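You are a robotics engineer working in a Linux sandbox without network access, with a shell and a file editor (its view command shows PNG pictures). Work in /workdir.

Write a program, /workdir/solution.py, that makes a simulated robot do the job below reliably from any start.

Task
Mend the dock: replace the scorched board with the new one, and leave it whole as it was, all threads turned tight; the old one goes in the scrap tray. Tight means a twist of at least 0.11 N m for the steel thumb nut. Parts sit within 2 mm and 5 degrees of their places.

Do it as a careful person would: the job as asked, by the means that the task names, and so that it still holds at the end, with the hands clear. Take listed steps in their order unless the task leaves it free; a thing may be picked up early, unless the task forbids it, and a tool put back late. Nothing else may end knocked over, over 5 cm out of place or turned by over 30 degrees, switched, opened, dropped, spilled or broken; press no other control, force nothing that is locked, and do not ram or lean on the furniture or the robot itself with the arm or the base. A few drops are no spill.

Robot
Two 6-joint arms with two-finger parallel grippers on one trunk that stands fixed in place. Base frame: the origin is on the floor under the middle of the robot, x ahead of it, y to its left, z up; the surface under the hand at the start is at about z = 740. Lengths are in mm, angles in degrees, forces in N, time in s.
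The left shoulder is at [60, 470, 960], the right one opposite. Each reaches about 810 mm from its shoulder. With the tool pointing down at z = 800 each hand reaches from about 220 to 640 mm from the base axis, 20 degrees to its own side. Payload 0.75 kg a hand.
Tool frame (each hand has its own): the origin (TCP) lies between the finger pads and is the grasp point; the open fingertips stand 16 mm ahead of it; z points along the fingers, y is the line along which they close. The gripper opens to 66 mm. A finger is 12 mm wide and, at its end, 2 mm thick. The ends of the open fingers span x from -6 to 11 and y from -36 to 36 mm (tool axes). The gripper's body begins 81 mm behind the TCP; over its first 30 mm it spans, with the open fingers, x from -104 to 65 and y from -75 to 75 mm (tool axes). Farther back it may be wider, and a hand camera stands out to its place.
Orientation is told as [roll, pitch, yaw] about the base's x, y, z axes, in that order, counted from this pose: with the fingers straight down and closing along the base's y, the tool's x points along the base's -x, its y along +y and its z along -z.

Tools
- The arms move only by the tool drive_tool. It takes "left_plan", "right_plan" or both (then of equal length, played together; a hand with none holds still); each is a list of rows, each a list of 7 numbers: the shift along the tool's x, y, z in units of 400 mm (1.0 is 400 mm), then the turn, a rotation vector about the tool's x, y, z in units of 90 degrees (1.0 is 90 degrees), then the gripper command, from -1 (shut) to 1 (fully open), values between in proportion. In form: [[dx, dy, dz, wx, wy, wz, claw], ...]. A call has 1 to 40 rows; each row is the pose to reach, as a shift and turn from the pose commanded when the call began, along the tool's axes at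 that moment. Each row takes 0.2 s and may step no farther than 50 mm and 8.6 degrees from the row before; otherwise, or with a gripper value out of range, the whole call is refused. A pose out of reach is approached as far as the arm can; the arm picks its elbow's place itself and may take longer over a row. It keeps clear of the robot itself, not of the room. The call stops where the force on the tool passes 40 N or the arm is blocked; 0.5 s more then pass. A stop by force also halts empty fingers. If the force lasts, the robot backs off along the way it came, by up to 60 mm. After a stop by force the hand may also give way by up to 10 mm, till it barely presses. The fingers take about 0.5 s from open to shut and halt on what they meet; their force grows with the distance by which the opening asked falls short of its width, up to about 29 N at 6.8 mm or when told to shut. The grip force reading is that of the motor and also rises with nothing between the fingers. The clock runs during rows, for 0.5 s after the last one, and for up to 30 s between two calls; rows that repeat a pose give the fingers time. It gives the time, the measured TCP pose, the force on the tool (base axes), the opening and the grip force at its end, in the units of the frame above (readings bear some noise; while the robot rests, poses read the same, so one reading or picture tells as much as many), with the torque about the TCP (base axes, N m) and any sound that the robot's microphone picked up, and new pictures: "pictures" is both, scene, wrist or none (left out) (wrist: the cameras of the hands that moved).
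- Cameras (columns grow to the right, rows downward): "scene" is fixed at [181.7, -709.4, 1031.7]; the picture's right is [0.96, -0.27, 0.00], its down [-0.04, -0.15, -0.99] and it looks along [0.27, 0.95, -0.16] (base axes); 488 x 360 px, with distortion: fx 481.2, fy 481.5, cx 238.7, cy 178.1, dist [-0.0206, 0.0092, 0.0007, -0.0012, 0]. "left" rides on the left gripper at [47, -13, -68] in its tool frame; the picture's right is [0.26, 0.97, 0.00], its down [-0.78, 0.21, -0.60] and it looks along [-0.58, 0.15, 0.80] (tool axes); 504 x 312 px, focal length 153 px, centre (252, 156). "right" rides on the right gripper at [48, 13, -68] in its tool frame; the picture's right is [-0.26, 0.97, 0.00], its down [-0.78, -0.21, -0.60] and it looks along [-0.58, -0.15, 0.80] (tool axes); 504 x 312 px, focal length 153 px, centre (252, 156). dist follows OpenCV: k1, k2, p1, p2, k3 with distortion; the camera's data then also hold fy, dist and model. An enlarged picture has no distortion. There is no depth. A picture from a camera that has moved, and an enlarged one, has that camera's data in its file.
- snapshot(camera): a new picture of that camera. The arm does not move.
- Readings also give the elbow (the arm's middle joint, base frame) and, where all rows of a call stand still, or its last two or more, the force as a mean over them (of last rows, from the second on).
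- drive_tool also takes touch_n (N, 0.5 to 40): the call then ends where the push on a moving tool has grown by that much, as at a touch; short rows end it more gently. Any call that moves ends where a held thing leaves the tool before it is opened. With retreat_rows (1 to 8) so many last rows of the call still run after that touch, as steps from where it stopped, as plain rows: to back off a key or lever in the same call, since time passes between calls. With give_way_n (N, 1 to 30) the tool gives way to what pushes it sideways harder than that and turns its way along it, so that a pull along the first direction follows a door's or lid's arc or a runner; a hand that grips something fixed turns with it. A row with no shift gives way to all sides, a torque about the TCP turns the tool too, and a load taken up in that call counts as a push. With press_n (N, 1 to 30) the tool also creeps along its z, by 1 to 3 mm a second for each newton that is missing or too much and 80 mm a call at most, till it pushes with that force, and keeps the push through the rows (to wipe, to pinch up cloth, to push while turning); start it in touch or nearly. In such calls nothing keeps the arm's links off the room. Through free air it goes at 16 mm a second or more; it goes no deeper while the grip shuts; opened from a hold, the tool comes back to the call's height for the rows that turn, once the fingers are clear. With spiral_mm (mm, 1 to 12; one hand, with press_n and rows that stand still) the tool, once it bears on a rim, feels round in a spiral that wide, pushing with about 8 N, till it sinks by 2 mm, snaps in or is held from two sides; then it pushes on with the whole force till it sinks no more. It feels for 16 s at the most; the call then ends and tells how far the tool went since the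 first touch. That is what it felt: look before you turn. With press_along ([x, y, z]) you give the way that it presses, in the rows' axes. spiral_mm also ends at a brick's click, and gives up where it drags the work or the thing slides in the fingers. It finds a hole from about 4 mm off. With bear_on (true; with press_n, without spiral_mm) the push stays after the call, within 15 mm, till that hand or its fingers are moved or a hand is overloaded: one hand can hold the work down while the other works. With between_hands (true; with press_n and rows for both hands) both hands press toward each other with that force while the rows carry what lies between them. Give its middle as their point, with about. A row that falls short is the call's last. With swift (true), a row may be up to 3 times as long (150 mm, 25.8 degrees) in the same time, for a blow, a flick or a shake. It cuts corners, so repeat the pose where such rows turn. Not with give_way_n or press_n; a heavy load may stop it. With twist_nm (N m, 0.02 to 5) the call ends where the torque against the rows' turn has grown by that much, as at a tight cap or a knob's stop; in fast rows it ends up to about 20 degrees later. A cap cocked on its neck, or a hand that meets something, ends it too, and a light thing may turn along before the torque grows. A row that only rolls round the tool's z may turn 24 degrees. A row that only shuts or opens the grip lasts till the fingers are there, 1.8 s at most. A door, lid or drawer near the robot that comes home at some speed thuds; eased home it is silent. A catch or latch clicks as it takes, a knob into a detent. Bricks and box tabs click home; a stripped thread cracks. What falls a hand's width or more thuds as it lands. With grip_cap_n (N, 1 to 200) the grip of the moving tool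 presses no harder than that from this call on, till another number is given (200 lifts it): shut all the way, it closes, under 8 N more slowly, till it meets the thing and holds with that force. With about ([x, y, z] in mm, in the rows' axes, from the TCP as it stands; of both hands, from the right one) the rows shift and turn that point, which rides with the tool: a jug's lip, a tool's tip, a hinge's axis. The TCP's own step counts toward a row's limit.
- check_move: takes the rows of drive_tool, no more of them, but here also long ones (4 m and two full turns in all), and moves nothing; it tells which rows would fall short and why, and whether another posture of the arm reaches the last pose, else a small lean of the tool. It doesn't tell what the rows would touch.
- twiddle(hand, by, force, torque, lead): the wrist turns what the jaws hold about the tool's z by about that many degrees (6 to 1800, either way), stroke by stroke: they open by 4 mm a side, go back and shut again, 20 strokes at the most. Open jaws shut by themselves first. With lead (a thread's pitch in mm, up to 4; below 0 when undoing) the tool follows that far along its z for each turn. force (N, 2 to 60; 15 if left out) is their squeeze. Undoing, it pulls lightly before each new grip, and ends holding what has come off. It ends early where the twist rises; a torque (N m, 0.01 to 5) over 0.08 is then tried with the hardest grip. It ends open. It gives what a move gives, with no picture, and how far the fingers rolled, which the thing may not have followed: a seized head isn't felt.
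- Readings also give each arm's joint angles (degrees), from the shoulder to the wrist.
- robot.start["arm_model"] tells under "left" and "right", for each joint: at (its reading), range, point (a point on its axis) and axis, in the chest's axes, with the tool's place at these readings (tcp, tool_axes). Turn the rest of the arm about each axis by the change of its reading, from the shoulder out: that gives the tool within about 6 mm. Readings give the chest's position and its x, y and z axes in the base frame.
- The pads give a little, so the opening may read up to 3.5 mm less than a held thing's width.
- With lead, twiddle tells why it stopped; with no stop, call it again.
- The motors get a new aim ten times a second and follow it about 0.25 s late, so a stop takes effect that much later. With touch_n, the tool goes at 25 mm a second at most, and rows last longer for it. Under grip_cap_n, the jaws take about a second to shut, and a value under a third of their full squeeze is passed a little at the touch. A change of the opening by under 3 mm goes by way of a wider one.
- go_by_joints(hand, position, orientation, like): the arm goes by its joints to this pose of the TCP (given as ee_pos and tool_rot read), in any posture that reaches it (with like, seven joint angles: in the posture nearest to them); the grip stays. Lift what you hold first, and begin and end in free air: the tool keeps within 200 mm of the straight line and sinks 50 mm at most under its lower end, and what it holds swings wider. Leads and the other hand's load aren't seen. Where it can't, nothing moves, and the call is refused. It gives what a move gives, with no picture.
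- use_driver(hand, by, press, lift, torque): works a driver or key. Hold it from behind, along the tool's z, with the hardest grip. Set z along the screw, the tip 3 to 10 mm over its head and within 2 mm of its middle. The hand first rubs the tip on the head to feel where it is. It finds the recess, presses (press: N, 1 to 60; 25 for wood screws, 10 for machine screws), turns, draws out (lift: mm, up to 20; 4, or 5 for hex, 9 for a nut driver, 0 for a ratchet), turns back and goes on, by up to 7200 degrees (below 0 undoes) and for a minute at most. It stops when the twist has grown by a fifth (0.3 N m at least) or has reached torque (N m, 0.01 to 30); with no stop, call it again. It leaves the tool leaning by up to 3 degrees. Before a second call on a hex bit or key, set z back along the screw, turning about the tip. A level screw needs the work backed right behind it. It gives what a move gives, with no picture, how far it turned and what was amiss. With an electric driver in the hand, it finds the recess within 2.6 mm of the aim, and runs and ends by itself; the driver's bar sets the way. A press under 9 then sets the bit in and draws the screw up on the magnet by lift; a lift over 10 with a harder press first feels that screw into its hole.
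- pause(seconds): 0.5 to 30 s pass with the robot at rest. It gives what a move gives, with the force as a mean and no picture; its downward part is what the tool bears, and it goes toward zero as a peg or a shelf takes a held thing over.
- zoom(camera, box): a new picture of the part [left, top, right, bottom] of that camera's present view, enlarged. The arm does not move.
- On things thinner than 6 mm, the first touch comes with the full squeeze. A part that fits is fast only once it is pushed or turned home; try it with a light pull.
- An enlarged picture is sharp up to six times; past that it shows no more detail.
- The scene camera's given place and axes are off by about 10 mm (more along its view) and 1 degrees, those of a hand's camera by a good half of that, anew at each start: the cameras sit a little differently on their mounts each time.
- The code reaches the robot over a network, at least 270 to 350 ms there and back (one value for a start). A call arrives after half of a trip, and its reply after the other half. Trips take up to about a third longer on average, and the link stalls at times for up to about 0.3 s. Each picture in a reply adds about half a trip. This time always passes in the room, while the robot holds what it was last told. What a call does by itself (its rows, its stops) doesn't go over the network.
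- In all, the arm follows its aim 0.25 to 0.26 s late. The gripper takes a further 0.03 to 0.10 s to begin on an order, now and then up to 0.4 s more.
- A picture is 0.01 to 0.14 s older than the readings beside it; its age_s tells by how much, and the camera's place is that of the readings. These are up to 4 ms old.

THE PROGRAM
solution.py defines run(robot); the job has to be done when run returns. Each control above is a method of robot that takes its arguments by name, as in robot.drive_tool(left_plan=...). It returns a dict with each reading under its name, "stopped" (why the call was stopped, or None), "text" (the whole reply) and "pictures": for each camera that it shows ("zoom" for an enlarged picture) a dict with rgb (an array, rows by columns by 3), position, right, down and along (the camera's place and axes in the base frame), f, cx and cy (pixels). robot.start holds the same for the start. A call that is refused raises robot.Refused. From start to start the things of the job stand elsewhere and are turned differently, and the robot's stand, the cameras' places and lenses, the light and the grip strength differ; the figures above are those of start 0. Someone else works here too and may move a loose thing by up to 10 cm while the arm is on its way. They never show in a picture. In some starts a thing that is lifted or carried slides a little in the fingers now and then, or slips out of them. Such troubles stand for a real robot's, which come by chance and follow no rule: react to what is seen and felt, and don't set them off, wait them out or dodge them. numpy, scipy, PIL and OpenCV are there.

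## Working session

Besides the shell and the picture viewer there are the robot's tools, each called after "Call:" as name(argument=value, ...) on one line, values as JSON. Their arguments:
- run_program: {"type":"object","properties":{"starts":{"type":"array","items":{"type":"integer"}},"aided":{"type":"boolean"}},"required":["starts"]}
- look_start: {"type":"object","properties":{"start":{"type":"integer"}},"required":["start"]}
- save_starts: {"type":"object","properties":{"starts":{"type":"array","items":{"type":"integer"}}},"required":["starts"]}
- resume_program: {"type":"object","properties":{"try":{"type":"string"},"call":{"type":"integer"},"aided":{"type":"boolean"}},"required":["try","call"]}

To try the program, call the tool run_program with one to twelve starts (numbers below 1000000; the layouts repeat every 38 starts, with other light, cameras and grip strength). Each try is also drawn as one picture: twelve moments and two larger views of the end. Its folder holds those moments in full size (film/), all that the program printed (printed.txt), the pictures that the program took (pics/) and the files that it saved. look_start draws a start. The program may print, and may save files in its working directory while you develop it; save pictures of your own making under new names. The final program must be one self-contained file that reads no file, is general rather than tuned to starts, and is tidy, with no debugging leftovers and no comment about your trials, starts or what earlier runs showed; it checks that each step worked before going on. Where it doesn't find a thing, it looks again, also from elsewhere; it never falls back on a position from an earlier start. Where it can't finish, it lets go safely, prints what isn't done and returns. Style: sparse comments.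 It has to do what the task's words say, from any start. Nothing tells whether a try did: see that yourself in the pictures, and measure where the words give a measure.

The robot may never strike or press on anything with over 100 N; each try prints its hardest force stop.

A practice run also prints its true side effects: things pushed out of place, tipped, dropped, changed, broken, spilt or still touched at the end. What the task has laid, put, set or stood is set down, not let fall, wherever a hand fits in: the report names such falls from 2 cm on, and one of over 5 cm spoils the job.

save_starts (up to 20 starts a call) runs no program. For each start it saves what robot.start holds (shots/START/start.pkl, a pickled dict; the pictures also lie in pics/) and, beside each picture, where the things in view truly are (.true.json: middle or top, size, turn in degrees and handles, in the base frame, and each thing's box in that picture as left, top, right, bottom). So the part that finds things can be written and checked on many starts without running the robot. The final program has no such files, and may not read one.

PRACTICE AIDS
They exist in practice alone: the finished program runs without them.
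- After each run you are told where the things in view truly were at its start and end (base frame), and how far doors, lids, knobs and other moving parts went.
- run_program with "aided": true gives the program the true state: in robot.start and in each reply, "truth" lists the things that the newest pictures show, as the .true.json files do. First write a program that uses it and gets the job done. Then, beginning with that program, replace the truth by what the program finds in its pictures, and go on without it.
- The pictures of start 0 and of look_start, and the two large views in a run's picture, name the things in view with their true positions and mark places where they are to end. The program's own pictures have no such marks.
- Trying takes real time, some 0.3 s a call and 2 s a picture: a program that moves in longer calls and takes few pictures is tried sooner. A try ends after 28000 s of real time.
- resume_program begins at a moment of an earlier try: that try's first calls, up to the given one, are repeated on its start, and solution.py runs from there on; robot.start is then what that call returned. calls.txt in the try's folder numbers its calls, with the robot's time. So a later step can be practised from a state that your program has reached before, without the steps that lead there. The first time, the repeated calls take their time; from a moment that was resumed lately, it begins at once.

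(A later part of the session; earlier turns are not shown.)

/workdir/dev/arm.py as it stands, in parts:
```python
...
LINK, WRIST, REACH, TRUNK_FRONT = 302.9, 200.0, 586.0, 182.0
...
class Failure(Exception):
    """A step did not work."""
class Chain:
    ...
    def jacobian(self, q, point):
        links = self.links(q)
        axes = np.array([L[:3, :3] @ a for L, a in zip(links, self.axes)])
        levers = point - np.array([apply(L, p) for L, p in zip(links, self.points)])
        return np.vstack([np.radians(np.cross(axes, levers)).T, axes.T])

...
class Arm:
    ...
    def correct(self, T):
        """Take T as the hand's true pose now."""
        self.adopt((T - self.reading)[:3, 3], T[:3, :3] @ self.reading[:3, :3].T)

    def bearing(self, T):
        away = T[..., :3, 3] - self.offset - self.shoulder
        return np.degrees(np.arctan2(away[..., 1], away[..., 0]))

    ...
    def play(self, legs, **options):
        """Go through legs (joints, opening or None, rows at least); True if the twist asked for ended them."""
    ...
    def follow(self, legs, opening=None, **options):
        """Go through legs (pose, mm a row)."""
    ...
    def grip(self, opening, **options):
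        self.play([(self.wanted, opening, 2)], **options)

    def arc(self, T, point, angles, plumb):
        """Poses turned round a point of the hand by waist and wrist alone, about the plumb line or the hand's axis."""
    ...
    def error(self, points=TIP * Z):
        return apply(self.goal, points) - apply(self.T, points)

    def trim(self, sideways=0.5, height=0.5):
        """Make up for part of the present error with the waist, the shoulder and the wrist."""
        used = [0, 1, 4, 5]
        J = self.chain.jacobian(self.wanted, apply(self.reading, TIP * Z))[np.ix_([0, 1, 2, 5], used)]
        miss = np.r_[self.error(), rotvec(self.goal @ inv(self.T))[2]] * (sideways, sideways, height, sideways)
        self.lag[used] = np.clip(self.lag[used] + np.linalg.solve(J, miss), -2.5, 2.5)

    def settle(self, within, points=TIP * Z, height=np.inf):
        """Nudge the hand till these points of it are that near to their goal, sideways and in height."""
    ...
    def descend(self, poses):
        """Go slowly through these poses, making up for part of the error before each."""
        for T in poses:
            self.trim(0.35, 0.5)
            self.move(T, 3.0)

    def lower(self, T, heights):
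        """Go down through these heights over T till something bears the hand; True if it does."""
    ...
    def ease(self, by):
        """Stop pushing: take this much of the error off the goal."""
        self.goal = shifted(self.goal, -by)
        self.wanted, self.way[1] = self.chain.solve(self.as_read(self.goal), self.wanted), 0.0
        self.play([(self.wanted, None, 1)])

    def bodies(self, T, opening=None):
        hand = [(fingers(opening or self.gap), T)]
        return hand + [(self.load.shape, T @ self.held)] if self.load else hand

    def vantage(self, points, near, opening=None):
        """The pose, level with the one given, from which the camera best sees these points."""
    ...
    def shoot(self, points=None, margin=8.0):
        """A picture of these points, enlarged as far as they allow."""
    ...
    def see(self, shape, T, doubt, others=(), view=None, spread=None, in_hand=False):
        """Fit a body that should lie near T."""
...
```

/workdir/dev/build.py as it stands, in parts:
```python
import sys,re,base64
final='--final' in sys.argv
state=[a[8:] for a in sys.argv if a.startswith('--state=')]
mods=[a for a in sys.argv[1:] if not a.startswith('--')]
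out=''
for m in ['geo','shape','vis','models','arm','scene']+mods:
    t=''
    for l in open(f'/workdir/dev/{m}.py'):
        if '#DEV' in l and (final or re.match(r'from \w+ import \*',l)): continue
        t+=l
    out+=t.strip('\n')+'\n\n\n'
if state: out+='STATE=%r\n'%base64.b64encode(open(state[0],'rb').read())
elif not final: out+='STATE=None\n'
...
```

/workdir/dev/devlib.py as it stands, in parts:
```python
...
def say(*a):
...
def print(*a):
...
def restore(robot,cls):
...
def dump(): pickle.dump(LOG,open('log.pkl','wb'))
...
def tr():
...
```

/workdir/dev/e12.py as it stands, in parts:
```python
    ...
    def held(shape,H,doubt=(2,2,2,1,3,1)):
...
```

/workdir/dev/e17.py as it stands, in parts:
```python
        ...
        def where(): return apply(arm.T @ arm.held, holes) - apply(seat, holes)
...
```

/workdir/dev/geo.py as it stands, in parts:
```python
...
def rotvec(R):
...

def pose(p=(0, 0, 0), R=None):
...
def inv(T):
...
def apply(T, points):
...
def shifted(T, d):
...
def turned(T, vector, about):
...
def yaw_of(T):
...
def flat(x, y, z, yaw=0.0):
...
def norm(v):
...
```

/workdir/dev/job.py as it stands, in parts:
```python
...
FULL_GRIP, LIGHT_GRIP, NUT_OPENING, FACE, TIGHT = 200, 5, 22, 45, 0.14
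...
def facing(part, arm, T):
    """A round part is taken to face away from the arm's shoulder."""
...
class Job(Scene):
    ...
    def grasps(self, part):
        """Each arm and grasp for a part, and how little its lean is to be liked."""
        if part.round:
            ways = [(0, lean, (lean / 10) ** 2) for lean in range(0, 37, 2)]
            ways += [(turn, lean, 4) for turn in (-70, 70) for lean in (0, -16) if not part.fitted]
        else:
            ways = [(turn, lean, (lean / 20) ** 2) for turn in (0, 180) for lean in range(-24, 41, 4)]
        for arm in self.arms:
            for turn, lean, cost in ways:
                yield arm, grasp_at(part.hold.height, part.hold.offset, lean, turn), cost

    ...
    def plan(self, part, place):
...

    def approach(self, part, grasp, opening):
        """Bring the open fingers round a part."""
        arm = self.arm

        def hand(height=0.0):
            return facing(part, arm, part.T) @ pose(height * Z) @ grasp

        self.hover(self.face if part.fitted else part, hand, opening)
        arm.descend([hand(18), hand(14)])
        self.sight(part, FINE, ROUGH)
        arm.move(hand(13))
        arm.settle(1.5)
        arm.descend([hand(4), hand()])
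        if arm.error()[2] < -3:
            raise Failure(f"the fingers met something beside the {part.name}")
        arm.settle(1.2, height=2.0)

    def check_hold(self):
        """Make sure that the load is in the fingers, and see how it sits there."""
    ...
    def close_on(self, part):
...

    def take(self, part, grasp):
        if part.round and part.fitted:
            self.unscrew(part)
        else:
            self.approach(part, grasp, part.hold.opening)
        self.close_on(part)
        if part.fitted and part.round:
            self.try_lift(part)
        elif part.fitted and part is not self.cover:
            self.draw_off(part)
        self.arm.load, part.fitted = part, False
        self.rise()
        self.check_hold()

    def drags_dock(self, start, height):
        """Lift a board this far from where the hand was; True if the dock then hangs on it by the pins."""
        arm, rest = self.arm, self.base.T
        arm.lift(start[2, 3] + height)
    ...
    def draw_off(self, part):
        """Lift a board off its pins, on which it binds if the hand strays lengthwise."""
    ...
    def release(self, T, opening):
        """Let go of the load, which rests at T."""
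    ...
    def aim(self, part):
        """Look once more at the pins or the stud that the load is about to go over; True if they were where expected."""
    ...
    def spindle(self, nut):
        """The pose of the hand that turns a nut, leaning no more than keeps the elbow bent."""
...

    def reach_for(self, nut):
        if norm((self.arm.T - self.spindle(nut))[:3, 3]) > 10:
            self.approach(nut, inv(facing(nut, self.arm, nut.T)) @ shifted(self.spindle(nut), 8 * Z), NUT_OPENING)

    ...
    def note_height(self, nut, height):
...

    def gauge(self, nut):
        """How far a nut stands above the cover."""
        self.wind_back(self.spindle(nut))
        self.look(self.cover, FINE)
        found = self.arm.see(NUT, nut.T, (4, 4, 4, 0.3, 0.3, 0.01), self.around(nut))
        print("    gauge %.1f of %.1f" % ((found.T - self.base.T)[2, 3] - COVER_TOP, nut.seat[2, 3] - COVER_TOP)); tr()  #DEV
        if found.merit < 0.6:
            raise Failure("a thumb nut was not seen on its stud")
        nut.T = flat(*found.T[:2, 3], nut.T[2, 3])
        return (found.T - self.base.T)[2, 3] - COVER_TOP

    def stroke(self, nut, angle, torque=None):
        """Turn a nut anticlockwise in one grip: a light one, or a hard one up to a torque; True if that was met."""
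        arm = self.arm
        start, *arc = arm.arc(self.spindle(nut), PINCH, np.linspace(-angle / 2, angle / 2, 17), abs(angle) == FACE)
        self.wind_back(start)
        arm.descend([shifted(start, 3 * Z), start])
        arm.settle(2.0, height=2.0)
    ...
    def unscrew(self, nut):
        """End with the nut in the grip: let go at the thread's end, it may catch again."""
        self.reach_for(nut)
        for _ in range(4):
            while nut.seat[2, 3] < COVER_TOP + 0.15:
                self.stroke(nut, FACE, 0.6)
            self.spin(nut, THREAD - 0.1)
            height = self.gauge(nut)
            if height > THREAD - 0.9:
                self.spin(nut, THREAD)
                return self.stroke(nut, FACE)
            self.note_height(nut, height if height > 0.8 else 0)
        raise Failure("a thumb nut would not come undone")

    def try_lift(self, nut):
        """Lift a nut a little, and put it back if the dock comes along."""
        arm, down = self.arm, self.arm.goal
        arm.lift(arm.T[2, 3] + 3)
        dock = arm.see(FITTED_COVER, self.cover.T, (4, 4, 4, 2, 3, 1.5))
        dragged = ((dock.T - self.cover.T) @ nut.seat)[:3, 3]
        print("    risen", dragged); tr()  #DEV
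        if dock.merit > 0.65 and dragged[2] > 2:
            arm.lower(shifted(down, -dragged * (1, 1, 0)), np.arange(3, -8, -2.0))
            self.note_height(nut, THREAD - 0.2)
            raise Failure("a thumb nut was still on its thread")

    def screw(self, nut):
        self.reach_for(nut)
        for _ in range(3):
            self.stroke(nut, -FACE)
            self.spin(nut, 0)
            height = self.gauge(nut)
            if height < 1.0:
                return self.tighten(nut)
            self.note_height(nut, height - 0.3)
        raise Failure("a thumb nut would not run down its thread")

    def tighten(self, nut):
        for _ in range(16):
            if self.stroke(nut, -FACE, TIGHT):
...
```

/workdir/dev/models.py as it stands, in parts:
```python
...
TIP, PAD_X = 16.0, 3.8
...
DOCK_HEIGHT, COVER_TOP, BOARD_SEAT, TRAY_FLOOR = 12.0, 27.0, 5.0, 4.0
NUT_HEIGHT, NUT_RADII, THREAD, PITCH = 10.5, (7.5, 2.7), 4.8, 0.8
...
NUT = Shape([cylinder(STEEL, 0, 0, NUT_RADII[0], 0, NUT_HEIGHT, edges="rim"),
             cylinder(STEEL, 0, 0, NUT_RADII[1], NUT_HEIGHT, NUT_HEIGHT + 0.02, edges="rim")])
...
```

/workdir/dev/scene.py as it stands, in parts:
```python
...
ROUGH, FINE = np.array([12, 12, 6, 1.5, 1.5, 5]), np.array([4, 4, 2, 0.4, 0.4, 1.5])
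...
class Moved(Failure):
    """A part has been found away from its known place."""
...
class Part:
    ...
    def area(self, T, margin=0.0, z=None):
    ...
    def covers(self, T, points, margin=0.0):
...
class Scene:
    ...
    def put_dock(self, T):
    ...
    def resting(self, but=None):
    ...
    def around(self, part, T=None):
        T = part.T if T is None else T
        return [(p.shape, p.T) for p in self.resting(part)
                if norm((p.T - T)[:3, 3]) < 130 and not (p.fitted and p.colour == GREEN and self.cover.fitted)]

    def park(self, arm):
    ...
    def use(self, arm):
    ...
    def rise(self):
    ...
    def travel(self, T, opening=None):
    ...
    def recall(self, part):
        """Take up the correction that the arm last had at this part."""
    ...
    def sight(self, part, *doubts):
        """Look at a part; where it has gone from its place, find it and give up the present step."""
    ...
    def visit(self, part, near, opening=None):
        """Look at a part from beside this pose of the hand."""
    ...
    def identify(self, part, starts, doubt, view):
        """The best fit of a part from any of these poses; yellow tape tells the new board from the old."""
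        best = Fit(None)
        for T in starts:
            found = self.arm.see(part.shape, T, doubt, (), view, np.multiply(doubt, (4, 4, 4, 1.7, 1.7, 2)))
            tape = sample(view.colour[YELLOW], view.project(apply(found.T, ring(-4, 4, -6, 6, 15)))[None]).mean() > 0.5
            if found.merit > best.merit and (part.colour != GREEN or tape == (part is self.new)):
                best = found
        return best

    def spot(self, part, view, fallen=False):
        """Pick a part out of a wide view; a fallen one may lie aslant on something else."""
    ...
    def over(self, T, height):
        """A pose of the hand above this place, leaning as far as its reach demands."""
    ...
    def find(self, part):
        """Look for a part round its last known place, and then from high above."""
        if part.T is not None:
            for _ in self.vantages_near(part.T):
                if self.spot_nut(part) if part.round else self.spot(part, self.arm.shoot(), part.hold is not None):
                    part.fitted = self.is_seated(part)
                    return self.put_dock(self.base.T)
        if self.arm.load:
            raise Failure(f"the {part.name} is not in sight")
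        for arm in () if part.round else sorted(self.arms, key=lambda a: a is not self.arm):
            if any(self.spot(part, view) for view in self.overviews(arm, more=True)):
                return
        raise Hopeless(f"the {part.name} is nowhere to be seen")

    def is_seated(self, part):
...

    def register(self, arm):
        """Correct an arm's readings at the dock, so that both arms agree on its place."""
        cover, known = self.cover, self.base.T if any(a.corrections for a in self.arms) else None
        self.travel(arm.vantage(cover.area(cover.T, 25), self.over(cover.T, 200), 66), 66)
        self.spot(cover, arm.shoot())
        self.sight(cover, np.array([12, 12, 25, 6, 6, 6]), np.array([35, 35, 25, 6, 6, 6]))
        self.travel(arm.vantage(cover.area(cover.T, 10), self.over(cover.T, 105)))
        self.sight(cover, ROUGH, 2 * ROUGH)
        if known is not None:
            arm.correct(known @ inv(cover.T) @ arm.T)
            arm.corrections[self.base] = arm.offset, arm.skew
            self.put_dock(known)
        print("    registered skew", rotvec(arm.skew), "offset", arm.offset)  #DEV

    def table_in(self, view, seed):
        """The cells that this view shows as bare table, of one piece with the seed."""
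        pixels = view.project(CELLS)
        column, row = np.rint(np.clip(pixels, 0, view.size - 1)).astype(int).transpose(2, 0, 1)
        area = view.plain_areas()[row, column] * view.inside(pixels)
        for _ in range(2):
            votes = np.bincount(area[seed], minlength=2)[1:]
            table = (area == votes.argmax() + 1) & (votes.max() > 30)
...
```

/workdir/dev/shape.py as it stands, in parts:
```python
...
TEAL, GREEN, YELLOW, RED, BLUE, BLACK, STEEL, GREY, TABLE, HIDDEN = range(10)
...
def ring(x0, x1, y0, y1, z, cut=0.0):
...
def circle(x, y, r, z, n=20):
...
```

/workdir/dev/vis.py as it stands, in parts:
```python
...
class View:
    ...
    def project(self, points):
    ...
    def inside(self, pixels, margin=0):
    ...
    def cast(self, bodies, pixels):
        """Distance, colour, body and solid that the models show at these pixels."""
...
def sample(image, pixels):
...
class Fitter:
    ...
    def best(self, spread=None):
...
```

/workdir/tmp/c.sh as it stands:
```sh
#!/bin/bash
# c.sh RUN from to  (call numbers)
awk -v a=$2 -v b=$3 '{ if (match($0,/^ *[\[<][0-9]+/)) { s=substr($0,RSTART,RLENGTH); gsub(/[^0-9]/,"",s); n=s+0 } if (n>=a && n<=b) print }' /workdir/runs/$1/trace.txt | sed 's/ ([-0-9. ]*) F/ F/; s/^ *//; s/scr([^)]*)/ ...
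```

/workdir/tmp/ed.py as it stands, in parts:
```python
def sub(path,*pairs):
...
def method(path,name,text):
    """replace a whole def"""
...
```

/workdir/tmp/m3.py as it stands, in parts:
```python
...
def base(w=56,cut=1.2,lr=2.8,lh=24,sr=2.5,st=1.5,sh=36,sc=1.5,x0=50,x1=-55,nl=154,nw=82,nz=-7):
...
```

```bash
cd /workdir/tmp; cat > e.py <<'E'
from ed import *
method('arm','spiral','''
    def stir(self, radius, preload=2.5):
        """Press the hand on what bears it and slide it once round a circle, keeping the elbow still."""
        used = [0, 1, 4, 5]
        J = self.chain.jacobian(self.wanted, apply(self.reading, TIP * Z))[np.ix_([0, 1, 2, 5], used)]
        sink = -(self.error()[2] + preload) * Z
        path = np.tile(self.wanted, (13, 1))
        path[:, used] += (np.vstack([circle(0, 0, radius, 0, 10), radius * X, -radius / 2 * X, 0 * X]) + sink) @ np.linalg.inv(J)[:, :3].T
        self.goal = shifted(self.goal, sink)
        self.play([(q, None, 1) for q in path])

    def draw_up(self, by):
        """Raise the hand in short steps, keeping it right over the place where it is."""
        top, stray = self.T[2, 3] + by, self.error() * (1, 1, 0)
        self.trim(1.0, 0.0)
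        self.goal = shifted(self.goal, -stray)
        for _ in range(int(by) + 4):
            if self.T[2, 3] < top:
                self.trim(0.6, 0.0)
                self.move(shifted(self.goal, 2 * Z), 1.0)
''')
sub('scene',('''        return [(p.shape, p.T) for p in self.resting(part)
                if norm((p.T - T)[:3, 3]) < 130 and not (p.fitted and p.colour == GREEN and self.cover.fitted)]
''','''        unseen = [p for p in (self.old, self.new) if p.fitted and self.cover.fitted]
        return [(p.shape, p.T) for p in self.resting(part) if p not in unseen and norm((p.T - T)[:3, 3]) < 130
                and not (p is self.tray and p.covers(p.T, T[:3, 3]))]
'''),
('''            tape = sample(view.colour[YELLOW], view.project(apply(found.T, ring(-4, 4, -6, 6, 15)))[None]).mean() > 0.5
            if found.merit > best.merit and (part.colour != GREEN or tape == (part is self.new)):
''','''            red, green, blue = sample(view.rgb, view.project(apply(found.T, ring(-4, 4, -6, 6, 15)))[None])[0].mean(0)
            yellow = green - blue > 0.3 * red + 3
            if found.merit > best.merit and (part.colour != GREEN or yellow == (part is self.new)):
'''),
('''                    part.fitted = self.is_seated(part)
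''','''                    part.fitted = self.is_seated(part)
                    self.arm.corrections[part] = self.arm.offset, self.arm.skew
'''))
method('scene','register','''
    def register(self, arm):
        """Correct an arm's readings at the dock, so that both arms agree on its place."""
        cover, known = self.cover, self.base.T if any(a.corrections for a in self.arms) else None
        self.travel(arm.vantage(cover.area(cover.T, 25), self.over(cover.T, 200), 66), 66)
        self.spot(cover, arm.shoot())
        self.sight(cover, np.array([12, 12, 25, 6, 6, 6]), np.array([35, 35, 25, 6, 6, 6]))
        near, looks = arm.vantage(cover.area(cover.T, 10), self.over(cover.T, 115)), []
        for T in (shifted(near, 70 * arm.side * Y), near):
            self.travel(T)
            self.sight(cover, ROUGH, 2 * ROUGH)
            looks.append([complex(*arm.T[:2, 3]), complex(*cover.T[:2, 3])])
        # The cover seems to move with the hand as far as the hand's heading is misread.
        went, drift = np.diff(looks, axis=0)[0]
        heading = turned(np.eye(4), np.angle(went / (went - drift), deg=True) * Z, arm.T[:3, 3])
        dock = heading @ cover.T if known is None else pose(known[:3, 3], heading @ cover.T)
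        arm.correct(dock @ inv(cover.T) @ arm.T)
        arm.corrections[self.base] = arm.offset, arm.skew
        self.put_dock(dock)
        print("    registered skew", rotvec(arm.skew), "offset", arm.offset, dock[:3, 3], yaw_of(dock))  #DEV
''')
method('job','take','''
    def take(self, part, grasp):
        if part.round and part.fitted:
            self.unscrew(part)
        else:
            self.approach(part, grasp)
        self.close_on(part)
        if part.fitted and part.round:
            self.try_lift(part)
        elif part.fitted and part is self.cover:
            self.arm.draw_up(part.hold.entry - 3)
        elif part.fitted:
            self.draw_off(part)
        self.arm.load, part.fitted = part, False
        self.rise()
        self.check_hold()
''')
sub('job',('''    def approach(self, part, grasp, opening):''','''    def approach(self, part, grasp):'''),
('''else part, hand, opening)''','''else part, hand, part.hold.opening)'''))
method('job','insert','''
    def work_down(self, part, seat):
        """Lower the load, and slide it round where it rests on top of its pins or studs; True if it is then seated."""
        arm, entry, holes = self.arm, part.hold.entry, part.hold.holes

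        def heights():
            return (apply(arm.T @ arm.held, holes) - apply(seat, holes))[:, 2]

        arm.lower(seat @ inv(arm.held), np.arange(entry + 1, -9, -2.0))
        top = arm.T[2, 3]
        print("    lands at", (apply(arm.T @ arm.held, holes) - apply(seat, holes)).round(1).tolist())  #DEV
        if heights().mean() > 0.4 * entry:
            arm.trim(1.0, 0.0)
            for radius in np.linspace(1.0, 3.8 if part.round else 5.0, 9):
                arm.stir(radius)
                if arm.T[2, 3] < top - 2.2:
                    arm.ease(arm.error() * (1, 1, 0))
                    arm.lower(arm.goal, np.arange(-2, -entry - 9, -2.0))
                    break
        self.check_hold()
        print("    rests at", (apply(arm.T @ arm.held, holes) - apply(seat, holes)).round(1).tolist())  #DEV
        return np.abs(heights()).max() < 0.5 * entry and np.ptp(heights()) < 3

    def insert(self, part):
        """Put the load over its pins or studs."""
        arm, entry = self.arm, part.hold.entry

        def seat():
            return facing(part, arm, self.base.T @ part.seat)

        def hand(height):
            return shifted(seat(), height * Z) @ inv(arm.held)

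        for _ in range(3):
            self.recall(self.base)
            if part is not self.cover:
                self.visit(self.face, hand(0))
            self.travel(hand(entry + 34))
            for _ in range(3):
                arm.move(hand(entry + (26 if part.round else 14)), 4)
                self.check_hold()
                if self.aim(part):
                    break
            arm.descend([hand(entry + 9), hand(entry + 5)])
            self.check_hold()
            arm.descend([hand(entry + 3)])
            arm.settle(0.6, apply(arm.held, part.hold.holes))
            if self.work_down(part, seat()):
                self.release(seat(), NUT_OPENING if part.round else part.hold.opening)
                part.fitted = True
                return
            self.try_lift(part) if part.round else arm.draw_up(entry)
            self.rise()
        raise Failure(f"the {part.name} would not go on")
''')
method('job','reach_for','')
method('job','gauge','''
    def gauge(self, nut):
        """Come over a nut on its stud, and see how far it stands above the cover."""
        arm = self.arm
        arm.grip(max(NUT_OPENING, arm.opening))
        self.visit(self.cover, self.spindle(nut), NUT_OPENING)
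        self.travel(shifted(self.spindle(nut), 34 * Z))
        for height, doubt in ((24, 9), (13, 4)):
            arm.descend([shifted(self.spindle(nut), height * Z)])
            found = arm.see(NUT, nut.T, (doubt, doubt, 4, 0.3, 0.3, 0.01), self.around(nut))
            if found.merit < 0.6:
                self.find(nut)
                raise Moved("a thumb nut was not seen on its stud")
            self.put_dock(shifted(self.base.T, (found.T - nut.T)[:3, 3] * (1, 1, 0)))
        print("    gauge %.1f of %.1f" % ((found.T - self.base.T)[2, 3] - COVER_TOP, nut.seat[2, 3] - COVER_TOP)); tr()  #DEV
        return (found.T - self.base.T)[2, 3] - COVER_TOP
''')
sub('job',('''        self.reach_for(nut)
        for _ in range(4):
''','''        self.gauge(nut)
        for _ in range(4):
'''),('''        self.reach_for(nut)
        for _ in range(3):
''','''        self.gauge(nut)
        for _ in range(3):
'''))
method('job','try_lift','''
    def try_lift(self, nut):
        """Lift a nut off its stud, and put it back if the cover is seen to come along."""
        arm, down, start = self.arm, self.arm.goal, self.arm.T
        arm.load, steps = nut, np.arange(-32, 33)
        points = apply(self.base.T, [(nut.seat[0, 3] + x, y, COVER_TOP) for x in steps for y in steps])

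        def teal(view, places):
            pixels = view.project(places)
            shown = view.inside(pixels) & np.isinf(view.cast(arm.bodies(arm.T), pixels)[0])
            return np.where(shown, sample(view.warmth, pixels[None])[0], np.nan)

        before = teal(arm.shoot(points), points)
        arm.draw_up(7)
        view = arm.shoot(points)
        changes = np.abs([teal(view, points) - before, teal(view, apply(arm.T @ inv(start), points)) - before])
        stayed, followed = changes[:, np.isfinite(changes).all(0)].mean(1)
        print("    risen %.3f %.3f" % (stayed, followed)); tr()  #DEV
        if followed < stayed:
            arm.lower(down, np.arange(6, -8, -2.0))
            self.release(nut.T, NUT_OPENING)
            nut.fitted = True
            self.note_height(nut, THREAD - 0.2)
            raise Failure("a thumb nut was caught on its thread")
''')
E
python3 e.py; cat > ../dev/e23.py <<'E'
from job import *  #DEV
def trials(job, part, n):
    self=job; arm, entry, holes = self.arm, part.hold.entry, part.hold.holes
    def seat(): return facing(part, arm, self.base.T @ part.seat)
    def hand(height, offset=np.zeros(3)): return shifted(seat(), offset + height * Z) @ inv(arm.held)
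    rng=np.random.default_rng(1)
    for k in range(n):
        self.visit(self.cover, hand(0))
        self.travel(hand(entry + 34))
        for _ in range(3):
            arm.move(hand(entry + 26), 4)
            if self.aim(part): break
        self.check_hold()
        a=rng.uniform(0,6.28); off=np.array([np.cos(a),np.sin(a),0])*(0,0,1,1,1,1.5,1.5,1.5,2,2)[k]
        arm.descend([hand(entry + 9,off), hand(entry + 5,off), hand(entry+3,off)])
        arm.settle(0.6, apply(arm.held, holes))
        say('TRIAL',k,off)
        ok=self.work_down(part,shifted(seat(),off))
        say('RESULT',ok); tr()
        arm.ease(arm.error()[2]*Z)
        if ok and k not in (1,5): arm.follow([(T,30) for T in arm.arc(arm.goal, arm.held[:3,3], np.linspace(0,45,9), True)])
        try: self.try_lift(part)
        except Failure as f:
            say('CAUGHT',f); self.take(part,None)
        self.rise(); self.check_hold()

def run(robot):
    job, done = restore(robot, Job)
    try:
        part={8:job.nuts[1],9:job.nuts[0]}[done]
        move=job.plan(part,job.base); job.use(move.arm); job.take(part,move.grasp)
        trials(job,part,10)
    finally:
        dump()
E
cd ../dev; python3 build.py devlib job e23 --state=../runs/043_start133/state_554.pkl
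```

```text
(no output)
```

Call:
resume_program(try="043_start133", call=554, aided=true)

```text
start 133: the program crashed; ended at 1320 s after 348 calls; force stops 0; side effects: dock nut is still touched; picture: runs/045_start133/film.png
truly, at the start (base frame, mm): new board middle [470.0, -49.0, 748.0], turned 99.0 degrees; dock cover middle [530.0, 95.0, 768.0], turned -90.0 degrees; steel thumb nut middle [530.0, 150.0, 784.0], turned -90.0 degrees; steel thumb nut middle [530.0, 45.0, 784.0], turned -90.0 degrees; scrap tray top [403.0, 148.0, 744.0], turned -130.0 degrees; scrap tray middle [403.0, 148.0, 750.0], turned -130.0 degrees; dock base middle [530.0, 95.0, 766.0], turned -90.0 degrees
truly, at the end (base frame, mm): new board middle [532.0, 95.0, 767.0], turned -90.0 degrees; dock cover middle [533.0, 94.0, 771.0], turned -90.0 degrees; steel thumb nut middle [534.0, 150.0, 792.0], turned -170.0 degrees; steel thumb nut middle [403.0, 271.0, 745.0], turned -28.0 degrees; scorched board middle [403.0, 148.0, 752.0], turned -130.0 degrees; scrap tray top [403.0, 148.0, 744.0], turned -130.0 degrees; dock base middle [532.0, 95.0, 769.0], turned -90.0 degrees; scrap tray middle [403.0, 148.0, 750.0], turned -130.0 degrees; dock leaflet middle [783.0, -9.0, 873.0], turned -90.0 degrees; middle frame middle [640.0, -430.0, 751.0], turned -92.0 degrees
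Traceback (most recent call last):
  File "solution.py", line 1781, in run
    trials(job,part,10)
    ~~~~~~^^^^^^^^^^^^^
  File "solution.py", line 1770, in trials
    if ok and k not in (1,5): arm.follow([(T,30) for T in arm.arc(arm.goal, arm.held[:3,3], np.linspace(0,45,9), True)])
                              ~~~~~~~~~~^^^^^^^^^^^^^^^^^^^^^^^^^^^^^^^^^^^^^^^^^^^^^^^^^^^^^^^^^^^^^^^^^^^^^^^^^^^^^^^^
  File "solution.py", line 682, in follow
    return self.play(plan, **options)
           ~~~~~~~~~^^^^^^^^^^^^^^^^^
  File "solution.py", line 671, in play
    raise Failure(f"the {self.name} arm fell short ({self.reply['stopped']})")
<run_path>.Failure: the left arm fell short (stopped in row 8 (left hand): the held thing left the tool; the commanded pose is now the measured one)
```

```bash
cd /workdir; grep "TRIAL\|lands\|rests\|RESULT\|risen\|CAUGHT\|stud\|gauge\|TRUE" runs/045_start133/trace.txt | sed 's/new([^)]*)//; s/bas([^)]*)//; s/sc[ro]([^)]*)//g; s/ste(403[^)]*)//; s/  */ /g' | tr '\n' '|' | sed 's/TRIAL/\nTRIAL/g'; echo; tmp/c.sh 045_start133 572 625 | grep -v TRUE
```

```text
 stud 0.95 [-1.29 -1.15 0. ]|
TRIAL 0 [-0. -0. 0.]| lands at [[1.0, -0.8, 3.9]]| rests at [[-0.7, -4.3, 3.9]]|RESULT False| TRUE cov(531 96 768;-90,0) ste(528 146 793;-32,1) | risen 0.018 0.042| TRUE cov(531 96 768;-90,0) ste(527 146 803;-31,1) | stud 0.94 [-0.45 -0.88 0. ]|
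TRIAL 1 [ 0. -0. 0.]| lands at [[-0.0, -0.4, 4.2]]| rests at [[0.5, -0.1, 0.2]]|RESULT True| TRUE cov(531 96 768;-90,0) ste(530 150 789;-31,0) | risen 0.019 0.050| TRUE cov(530 96 768;-90,0) ste(530 150 797;-31,0) | stud 0.94 [-0.3 -1.19 0. ]|
TRIAL 2 [0.62 0.79 0. ]| lands at [[0.8, 0.1, 0.3]]| rests at [[0.0, -0.3, 0.5]]|RESULT True| TRUE cov(530 96 768;-90,0) ste(530 150 789;-31,0) | risen 0.021 0.095| TRUE cov(530 96 768;-90,0) ste(530 151 800;-11,1) | stud 0.94 [ 0.12 -1.02 0. ]|
TRIAL 3 [ 0.95 -0.32 0. ]| lands at [[0.6, 0.5, 0.3]]| rests at [[-0.2, 0.2, 0.5]]|RESULT True| TRUE cov(530 96 768;-90,0) ste(530 150 789;-56,0) | risen 0.023 0.082| TRUE cov(530 96 768;-89,0) ste(531 150 797;-54,1) | stud 0.95 [ 0.28 -0.95 0. ]|
TRIAL 4 [-0.38 0.93 0. ]| lands at [[1.8, -0.0, -0.1]]| rests at [[0.9, -0.3, 0.3]]|RESULT True| TRUE cov(530 96 768;-90,0) ste(530 151 789;-99,0) | risen 0.028 0.101| TRUE cov(530 96 768;-90,0) ste(531 151 801;-75,3) | stud 0.95 [ 0.24 -1.16 0. ]|
TRIAL 5 [-1.33 0.7 0. ]| lands at [[1.2, -1.1, 4.3]]| rests at [[-1.3, -1.7, 4.7]]|RESULT False| TRUE cov(530 96 768;-90,0) ste(526 149 793;-119,1) | risen 0.015 0.054| TRUE cov(530 96 768;-90,0) ste(526 148 801;-119,1) | stud 0.94 [ 0.18 -0.88 0. ]|
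TRIAL 6 [ 0.7 -1.33 0. ]| lands at [[0.2, -0.1, 4.1]]| rests at [[0.5, 0.6, 0.0]]|RESULT True| TRUE cov(531 95 768;-90,0) ste(531 150 789;-118,0) | risen 0.025 0.102| TRUE cov(530 96 768;-90,0) ste(532 151 803;-103,2) | stud 0.96 [ 0.08 -0.7 0. ]|
TRIAL 7 [-1.26 0.81 0. ]| lands at [[0.8, -0.9, 5.5]]| rests at [[0.2, -3.0, 4.9]]|RESULT False| TRUE cov(530 96 768;-90,0) ste(530 147 793;-146,1) | risen 0.014 0.048| TRUE cov(530 96 768;-90,0) ste(526 149 802;-146,0) | stud 0.95 [-0.56 0. 0. ]|
TRIAL 8 [-1.9 -0.61 0. ]| lands at [[0.8, -0.2, 3.9]]| rests at [[-1.0, -3.0, 4.1]]|RESULT False| TRUE cov(530 96 768;-90,0) ste(527 147 793;-146,1) | risen 0.014 0.070| TRUE cov(530 96 768;-90,0) ste(525 146 804;-146,0) | stud 0.95 [ 0.24 -0.75 0. ]|
TRIAL 9 [1.97 0.34 0. ]| lands at [[3.1, -1.7, 4.5]]| rests at [[-1.3, -0.2, 0.6]]|RESULT True| TRUE cov(530 96 768;-90,0) ste(530 150 789;-146,0) |
<572> NUT 0.92 0.87 at (337.7 47.8 805.9) -56.6 tilt 0.9 moved (0.3 -0.2 0.2) (0.6 0.3 0.0)
[573] 840.8 l (554.1 130.3 833.0) e(0.9 1.5 -3.0) F(-10.7 7.4 -0.7) Tz 0.02 q7 6.2 gap 13.5
<574> FITTED_COVER 1.00 0.99 at (528.7 96.4 751.6) -92.4 tilt 0.2 moved (-0.0 0.7 -0.4) (0.2 -0.1 -0.2)
[575] 843.0 l (533.9 148.1 823.1) e(0.8 -1.2 -2.0) F(9.4 -7.7 -1.4) Tz 0.03 q7 5.8 gap 13.5
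[576] 844.4 l (533.8 148.7 815.6) e(0.7 -0.6 -1.5) F(-0.8 0.4 0.7) Tz 0.01 q7 5.7 gap 13.5
stud 0.95 [-1.29 -1.15  0.  ]
<578> NUT 0.97 0.95 at (530.5 150.0 812.8) -33.9 tilt 0.9 moved (-0.2 0.1 0.2) (0.5 0.5 0.0)
[579] 847.4 l (533.2 148.9 799.1) e(1.1 0.8 -0.9) F(1.5 -1.9 2.1) Tz -0.02 q7 5.7 gap 13.5
[580] 848.6 l (533.0 149.0 796.2) e(1.0 0.9 0.2) F(1.7 -1.1 2.2) Tz -0.02 q7 5.7 gap 13.5
[581] 849.7 l (531.8 149.7 792.8) e(-0.2 1.6 -1.2) F(-3.0 2.7 1.0) Tz -0.01 q7 5.6 gap 13.5
[582] 850.9 l (531.6 148.6 791.7) e(-0.4 0.5 -2.3) F(3.6 -3.8 -0.3) Tz 0.0 q7 5.2 gap 13.5
[583] 852.0 l (531.8 148.9 791.8) e(-0.2 0.8 -2.2) F(3.5 -2.6 -0.4) Tz 0.0 q7 5.3 gap 13.5
[584] 853.0 l (531.8 148.8 791.9) e(-0.2 0.7 -2.1) F(3.6 -3.2 -1.2) Tz 0.03 q7 5.3 gap 13.5
[585] 854.0 l (531.8 148.8 791.9) e(-0.2 0.7 -2.1) F(3.2 -1.6 -1.0) Tz 0.03 q7 5.3 gap 13.5
[586] 855.1 l (531.6 148.4 792.0) e(-0.4 0.3 -2.0) F(0.2 -0.6 -1.0) Tz -0.02 q7 5.4 gap 13.5
TRIAL 0 [-0. -0.  0.]
[587] 856.3 l (533.0 147.1 791.6) e(1.0 -1.0 -0.3) F(2.9 -1.6 0.5) Tz 0.03 q7 5.4 gap 13.5
[588] 857.5 l (533.0 147.4 790.4) e(0.9 -0.7 0.5) F(-4.6 2.5 3.9) Tz -0.01 q7 5.4 gap 13.5
[589] 858.7 l (533.0 147.3 790.4) e(1.0 -0.8 2.5) F(-4.7 2.7 6.1) Tz 0.0 q7 5.5 gap 13.5
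lands at [[1.0, -0.8, 3.9]]
[590] 862.1 l (533.0 147.4 790.2) e(1.0 -0.8 2.3) F(-0.3 0.0 8.4) Tz 0.04 q7 5.8 gap 13.5
[591] 865.6 l (533.3 147.2 790.1) e(1.3 -0.9 2.4) F(4.9 -3.0 10.0) Tz 0.03 q7 5.8 gap 13.5
[592] 869.0 l (532.9 147.0 790.4) e(0.9 -1.2 2.8) F(-3.8 2.8 6.5) Tz -0.01 q7 5.6 gap 13.5
[593] 872.4 l (532.8 146.2 790.2) e(0.8 -1.9 2.3) F(-1.3 1.6 5.1) Tz 0.01 q7 5.8 gap 13.5
[594] 875.9 l (532.3 146.5 790.2) e(0.3 -1.7 2.5) F(-2.3 2.6 4.3) Tz 0.03 q7 5.5 gap 13.5
[595] 879.3 l (533.3 145.1 789.9) e(1.3 -3.1 2.2) F(3.3 -1.9 7.8) Tz 0.03 q7 5.7 gap 13.5
[596] 882.7 l (532.8 144.8 790.1) e(0.8 -3.3 2.7) F(-1.6 0.1 5.6) Tz 0.03 q7 5.3 gap 13.5
[597] 886.1 l (533.1 144.6 790.0) e(1.1 -3.5 2.4) F(-0.1 -0.1 4.9) Tz -0.01 q7 5.6 gap 13.5
[598] 889.6 l (532.5 144.0 789.9) e(0.5 -4.1 2.4) F(0.4 0.0 5.9) Tz -0.02 q7 5.5 gap 13.5
<599> NUT 0.99 0.98 at (528.9 145.6 787.7) -34.5 tilt 0.7 moved (-0.1 0.0 0.2) (0.0 -0.2 0.0)
rests at [[-0.7, -4.3, 3.9]]
RESULT False
[600] 891.1 l (531.3 144.6 790.2) e(-0.7 -3.5 -0.0) F(5.7 -5.0 1.1) Tz -0.02 q7 5.4 gap 13.5
[602] 892.9 l (529.2 146.9 790.2) e(-1.4 2.5 -2.0) F(-4.2 4.0 -1.0) Tz 0.01 q7 6.5 gap 13.5
[603] 894.1 l (530.1 146.1 791.9) e(-0.5 1.7 -2.3) F(-3.2 1.6 -1.1) Tz -0.02 q7 6.1 gap 13.5
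[604] 895.3 l (531.1 144.3 794.3) e(0.5 -0.1 -1.9) F(0.8 -0.4 -3.0) Tz -0.01 q7 6.0 gap 13.5
[605] 896.5 l (531.2 144.1 795.5) e(0.6 -0.3 -2.7) F(3.0 -2.4 -2.6) Tz 0.01 q7 6.0 gap 13.5
[606] 897.8 l (530.8 144.2 797.3) e(0.2 -0.2 -2.9) F(2.3 -1.9 -3.5) Tz 0.01 q7 6.0 gap 13.5
[607] 899.0 l (530.2 144.4 799.6) e(-0.4 0.0 -2.6) F(1.2 -0.4 -2.9) Tz -0.01 q7 6.0 gap 13.5
risen 0.018 0.042
[609] 900.9 l (530.2 144.5 807.6) e(-0.4 0.1 -2.9) F(0.9 -0.1 -2.8) Tz -0.04 q7 6.0 gap 13.5
<610> NUT 0.95 0.95 at (526.8 145.7 805.5) -34.2 tilt 0.7 moved (-0.0 0.0 0.0) (0.2 0.2 0.0)
[611] 902.7 l (551.4 150.7 833.3) e(-0.7 2.7 -2.8) F(-9.3 5.6 0.0) Tz 0.05 q7 4.3 gap 13.5
<612> FITTED_COVER 0.98 0.97 at (528.7 95.4 751.8) -92.3 tilt 0.4 moved (1.4 0.4 -0.2) (-0.4 -0.2 0.0)
[613] 904.8 l (533.3 150.1 823.7) e(0.2 0.9 -1.0) F(10.1 -6.6 -0.7) Tz -0.01 q7 5.1 gap 13.5
[614] 906.0 l (534.1 149.4 816.2) e(1.0 0.3 -0.5) F(1.6 -0.4 1.9) Tz -0.01 q7 5.3 gap 13.5
stud 0.94 [-0.45 -0.88  0.  ]
<616> NUT 0.97 0.95 at (530.7 150.9 813.5) -33.9 tilt 0.4 moved (0.0 0.0 -0.1) (0.2 0.1 0.0)
[617] 909.0 l (533.0 147.8 800.1) e(0.4 -0.4 0.3) F(1.7 0.8 1.2) Tz 0.0 q7 5.4 gap 13.5
[618] 910.2 l (532.7 148.1 794.2) e(0.1 -0.1 -1.6) F(2.6 -1.7 1.0) Tz 0.01 q7 5.4 gap 13.5
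[619] 911.3 l (531.6 148.1 791.2) e(-1.0 -0.1 -2.6) F(2.5 -2.6 0.8) Tz 0.01 q7 5.1 gap 13.5
[620] 912.3 l (530.5 149.0 791.1) e(-2.1 0.7 -2.7) F(-2.9 2.3 -1.6) Tz -0.01 q7 5.1 gap 13.5
[621] 913.3 l (532.6 147.5 791.5) e(0.0 -0.7 -2.3) F(6.6 -3.2 -0.4) Tz 0.0 q7 5.1 gap 13.5
[622] 914.4 l (532.6 147.4 791.5) e(0.0 -0.8 -2.3) F(6.5 -4.9 -0.7) Tz -0.03 q7 5.1 gap 13.5
[623] 915.4 l (532.0 147.9 791.4) e(-0.6 -0.4 -2.4) F(0.6 -0.1 -1.4) Tz 0.0 q7 5.1 gap 13.5
[624] 916.5 l (532.1 147.8 791.5) e(-0.5 -0.5 -2.3) F(-0.7 -0.5 -1.2) Tz 0.0 q7 5.1 gap 13.5
[625] 917.5 l (532.1 147.8 791.7) e(-0.5 -0.5 -2.1) F(0.2 -0.4 -0.8) Tz -0.01 q7 5.1 gap 13.5
```

```bash
cd /workdir/tmp; cat > e.py <<'E'
from ed import *
method('arm','stir','''
    def drag(self, way, length):
        """Swing the hand from the wrist, this far along what bears it or till it sinks; True if it does."""
        start, top = self.goal, self.T[2, 3]
        for _ in range(int(length) + 5):
            self.move(turned(self.goal, np.degrees(np.cross(way, Z)) / WRIST, apply(self.goal, -WRIST * Z)), 0.5)
            if self.T[2, 3] < top - 1.2:
                return True
            if (self.T - start)[:3, 3] @ way > length:
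                break
            self.goal = shifted(self.goal, -max(0.0, self.error()[2] + 2.2) * Z)
        return False
''')
method('job','work_down','''
    def work_down(self, part, seat):
        """Lower the load; where it lands on top of its pins or studs, draw it across them, lane by lane."""
        arm, entry, holes = self.arm, part.hold.entry, part.hold.holes
        outward, across = flat(0, 0, 0, arm.bearing(seat))[:3, :2].T
        width = 0.9 if part.round else 1.5

        def heights():
            return (apply(arm.T @ arm.held, holes) - apply(seat, holes))[:, 2]

        for lane, back in ((0, 0.3), (0, 2), (1, 2), (-1, 2), (2, 2), (-2, 2)):
            hand = shifted(seat, width * (lane * across - back * outward)) @ inv(arm.held)
            arm.move(shifted(hand, (entry + 3) * Z), 2)
            arm.settle(0.6, apply(arm.held, holes))
            arm.lower(hand, np.arange(entry + 1, -9, -2.0))
            print("    lands at", (apply(arm.T @ arm.held, holes) - apply(seat, holes)).round(1).tolist(), lane)  #DEV
            if heights().mean() > 0.4 * entry and arm.drag(outward, width * (back + 2.5)):
                arm.lower(arm.goal, np.arange(-2, -entry - 9, -2.0))
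            self.check_hold()
            print("    rests at", (apply(arm.T @ arm.held, holes) - apply(seat, holes)).round(1).tolist())  #DEV
            if np.abs(heights()).max() < 0.5 * entry and np.ptp(heights()) < 3:
                return True
            arm.ease(arm.error())
            arm.draw_up(entry + 1 - min(heights().min(), entry))
        return False
''')
sub('job',('''            arm.descend([hand(entry + 3)])
            arm.settle(0.6, apply(arm.held, part.hold.holes))
''',''),('''            self.try_lift(part) if part.round else arm.draw_up(entry)
''','''            if part.round:
                self.try_lift(part)
'''))
sub('e23',('''(0,0,1,1,1,1.5,1.5,1.5,2,2)''','(0,0,1,1,1,1.5,1.5,1.5,2,0)'),(''', hand(entry+3,off)])
        arm.settle(0.6, apply(arm.held, holes))
''','])\n'),('''if ok and k not in (1,5): arm.follow([(T,30) for T in arm.arc(arm.goal, arm.held[:3,3], np.linspace(0,45,9), True)])''','''if ok and k==9: arm.follow([(T,30) for T in arm.arc(arm.goal, arm.held[:3,3], np.linspace(0,-30,9), True)])'''))
E
python3 e.py; cd ../dev; python3 build.py devlib job e23 --state=../runs/043_start133/state_554.pkl
```

```text
(no output)
```

Call:
resume_program(try="043_start133", call=554, aided=true)

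```text
start 133: the program ran to its end; ended at 1263 s after 405 calls; force stops 0; side effects: dock base was pushed out of place; dock nut is still touched; picture: runs/046_start133/film.png
truly, at the start (base frame, mm): new board middle [470.0, -49.0, 748.0], turned 99.0 degrees; dock cover middle [530.0, 95.0, 768.0], turned -90.0 degrees; steel thumb nut middle [530.0, 150.0, 784.0], turned -90.0 degrees; steel thumb nut middle [530.0, 45.0, 784.0], turned -90.0 degrees; scrap tray top [403.0, 148.0, 744.0], turned -130.0 degrees; scrap tray middle [403.0, 148.0, 750.0], turned -130.0 degrees; dock base middle [530.0, 95.0, 766.0], turned -90.0 degrees
truly, at the end (base frame, mm): dock cover middle [528.0, 96.0, 778.0], turned -88.0 degrees; steel thumb nut middle [528.0, 147.0, 806.0], turned -40.0 degrees; steel thumb nut middle [403.0, 271.0, 745.0], turned -28.0 degrees; scorched board middle [403.0, 148.0, 752.0], turned -130.0 degrees; scrap tray top [403.0, 148.0, 744.0], turned -130.0 degrees; dock base middle [529.0, 96.0, 776.0], turned -88.0 degrees; scrap tray middle [403.0, 148.0, 750.0], turned -130.0 degrees; dock leaflet middle [783.0, -9.0, 873.0], turned -90.0 degrees; middle frame middle [640.0, -430.0, 751.0], turned -92.0 degrees
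```

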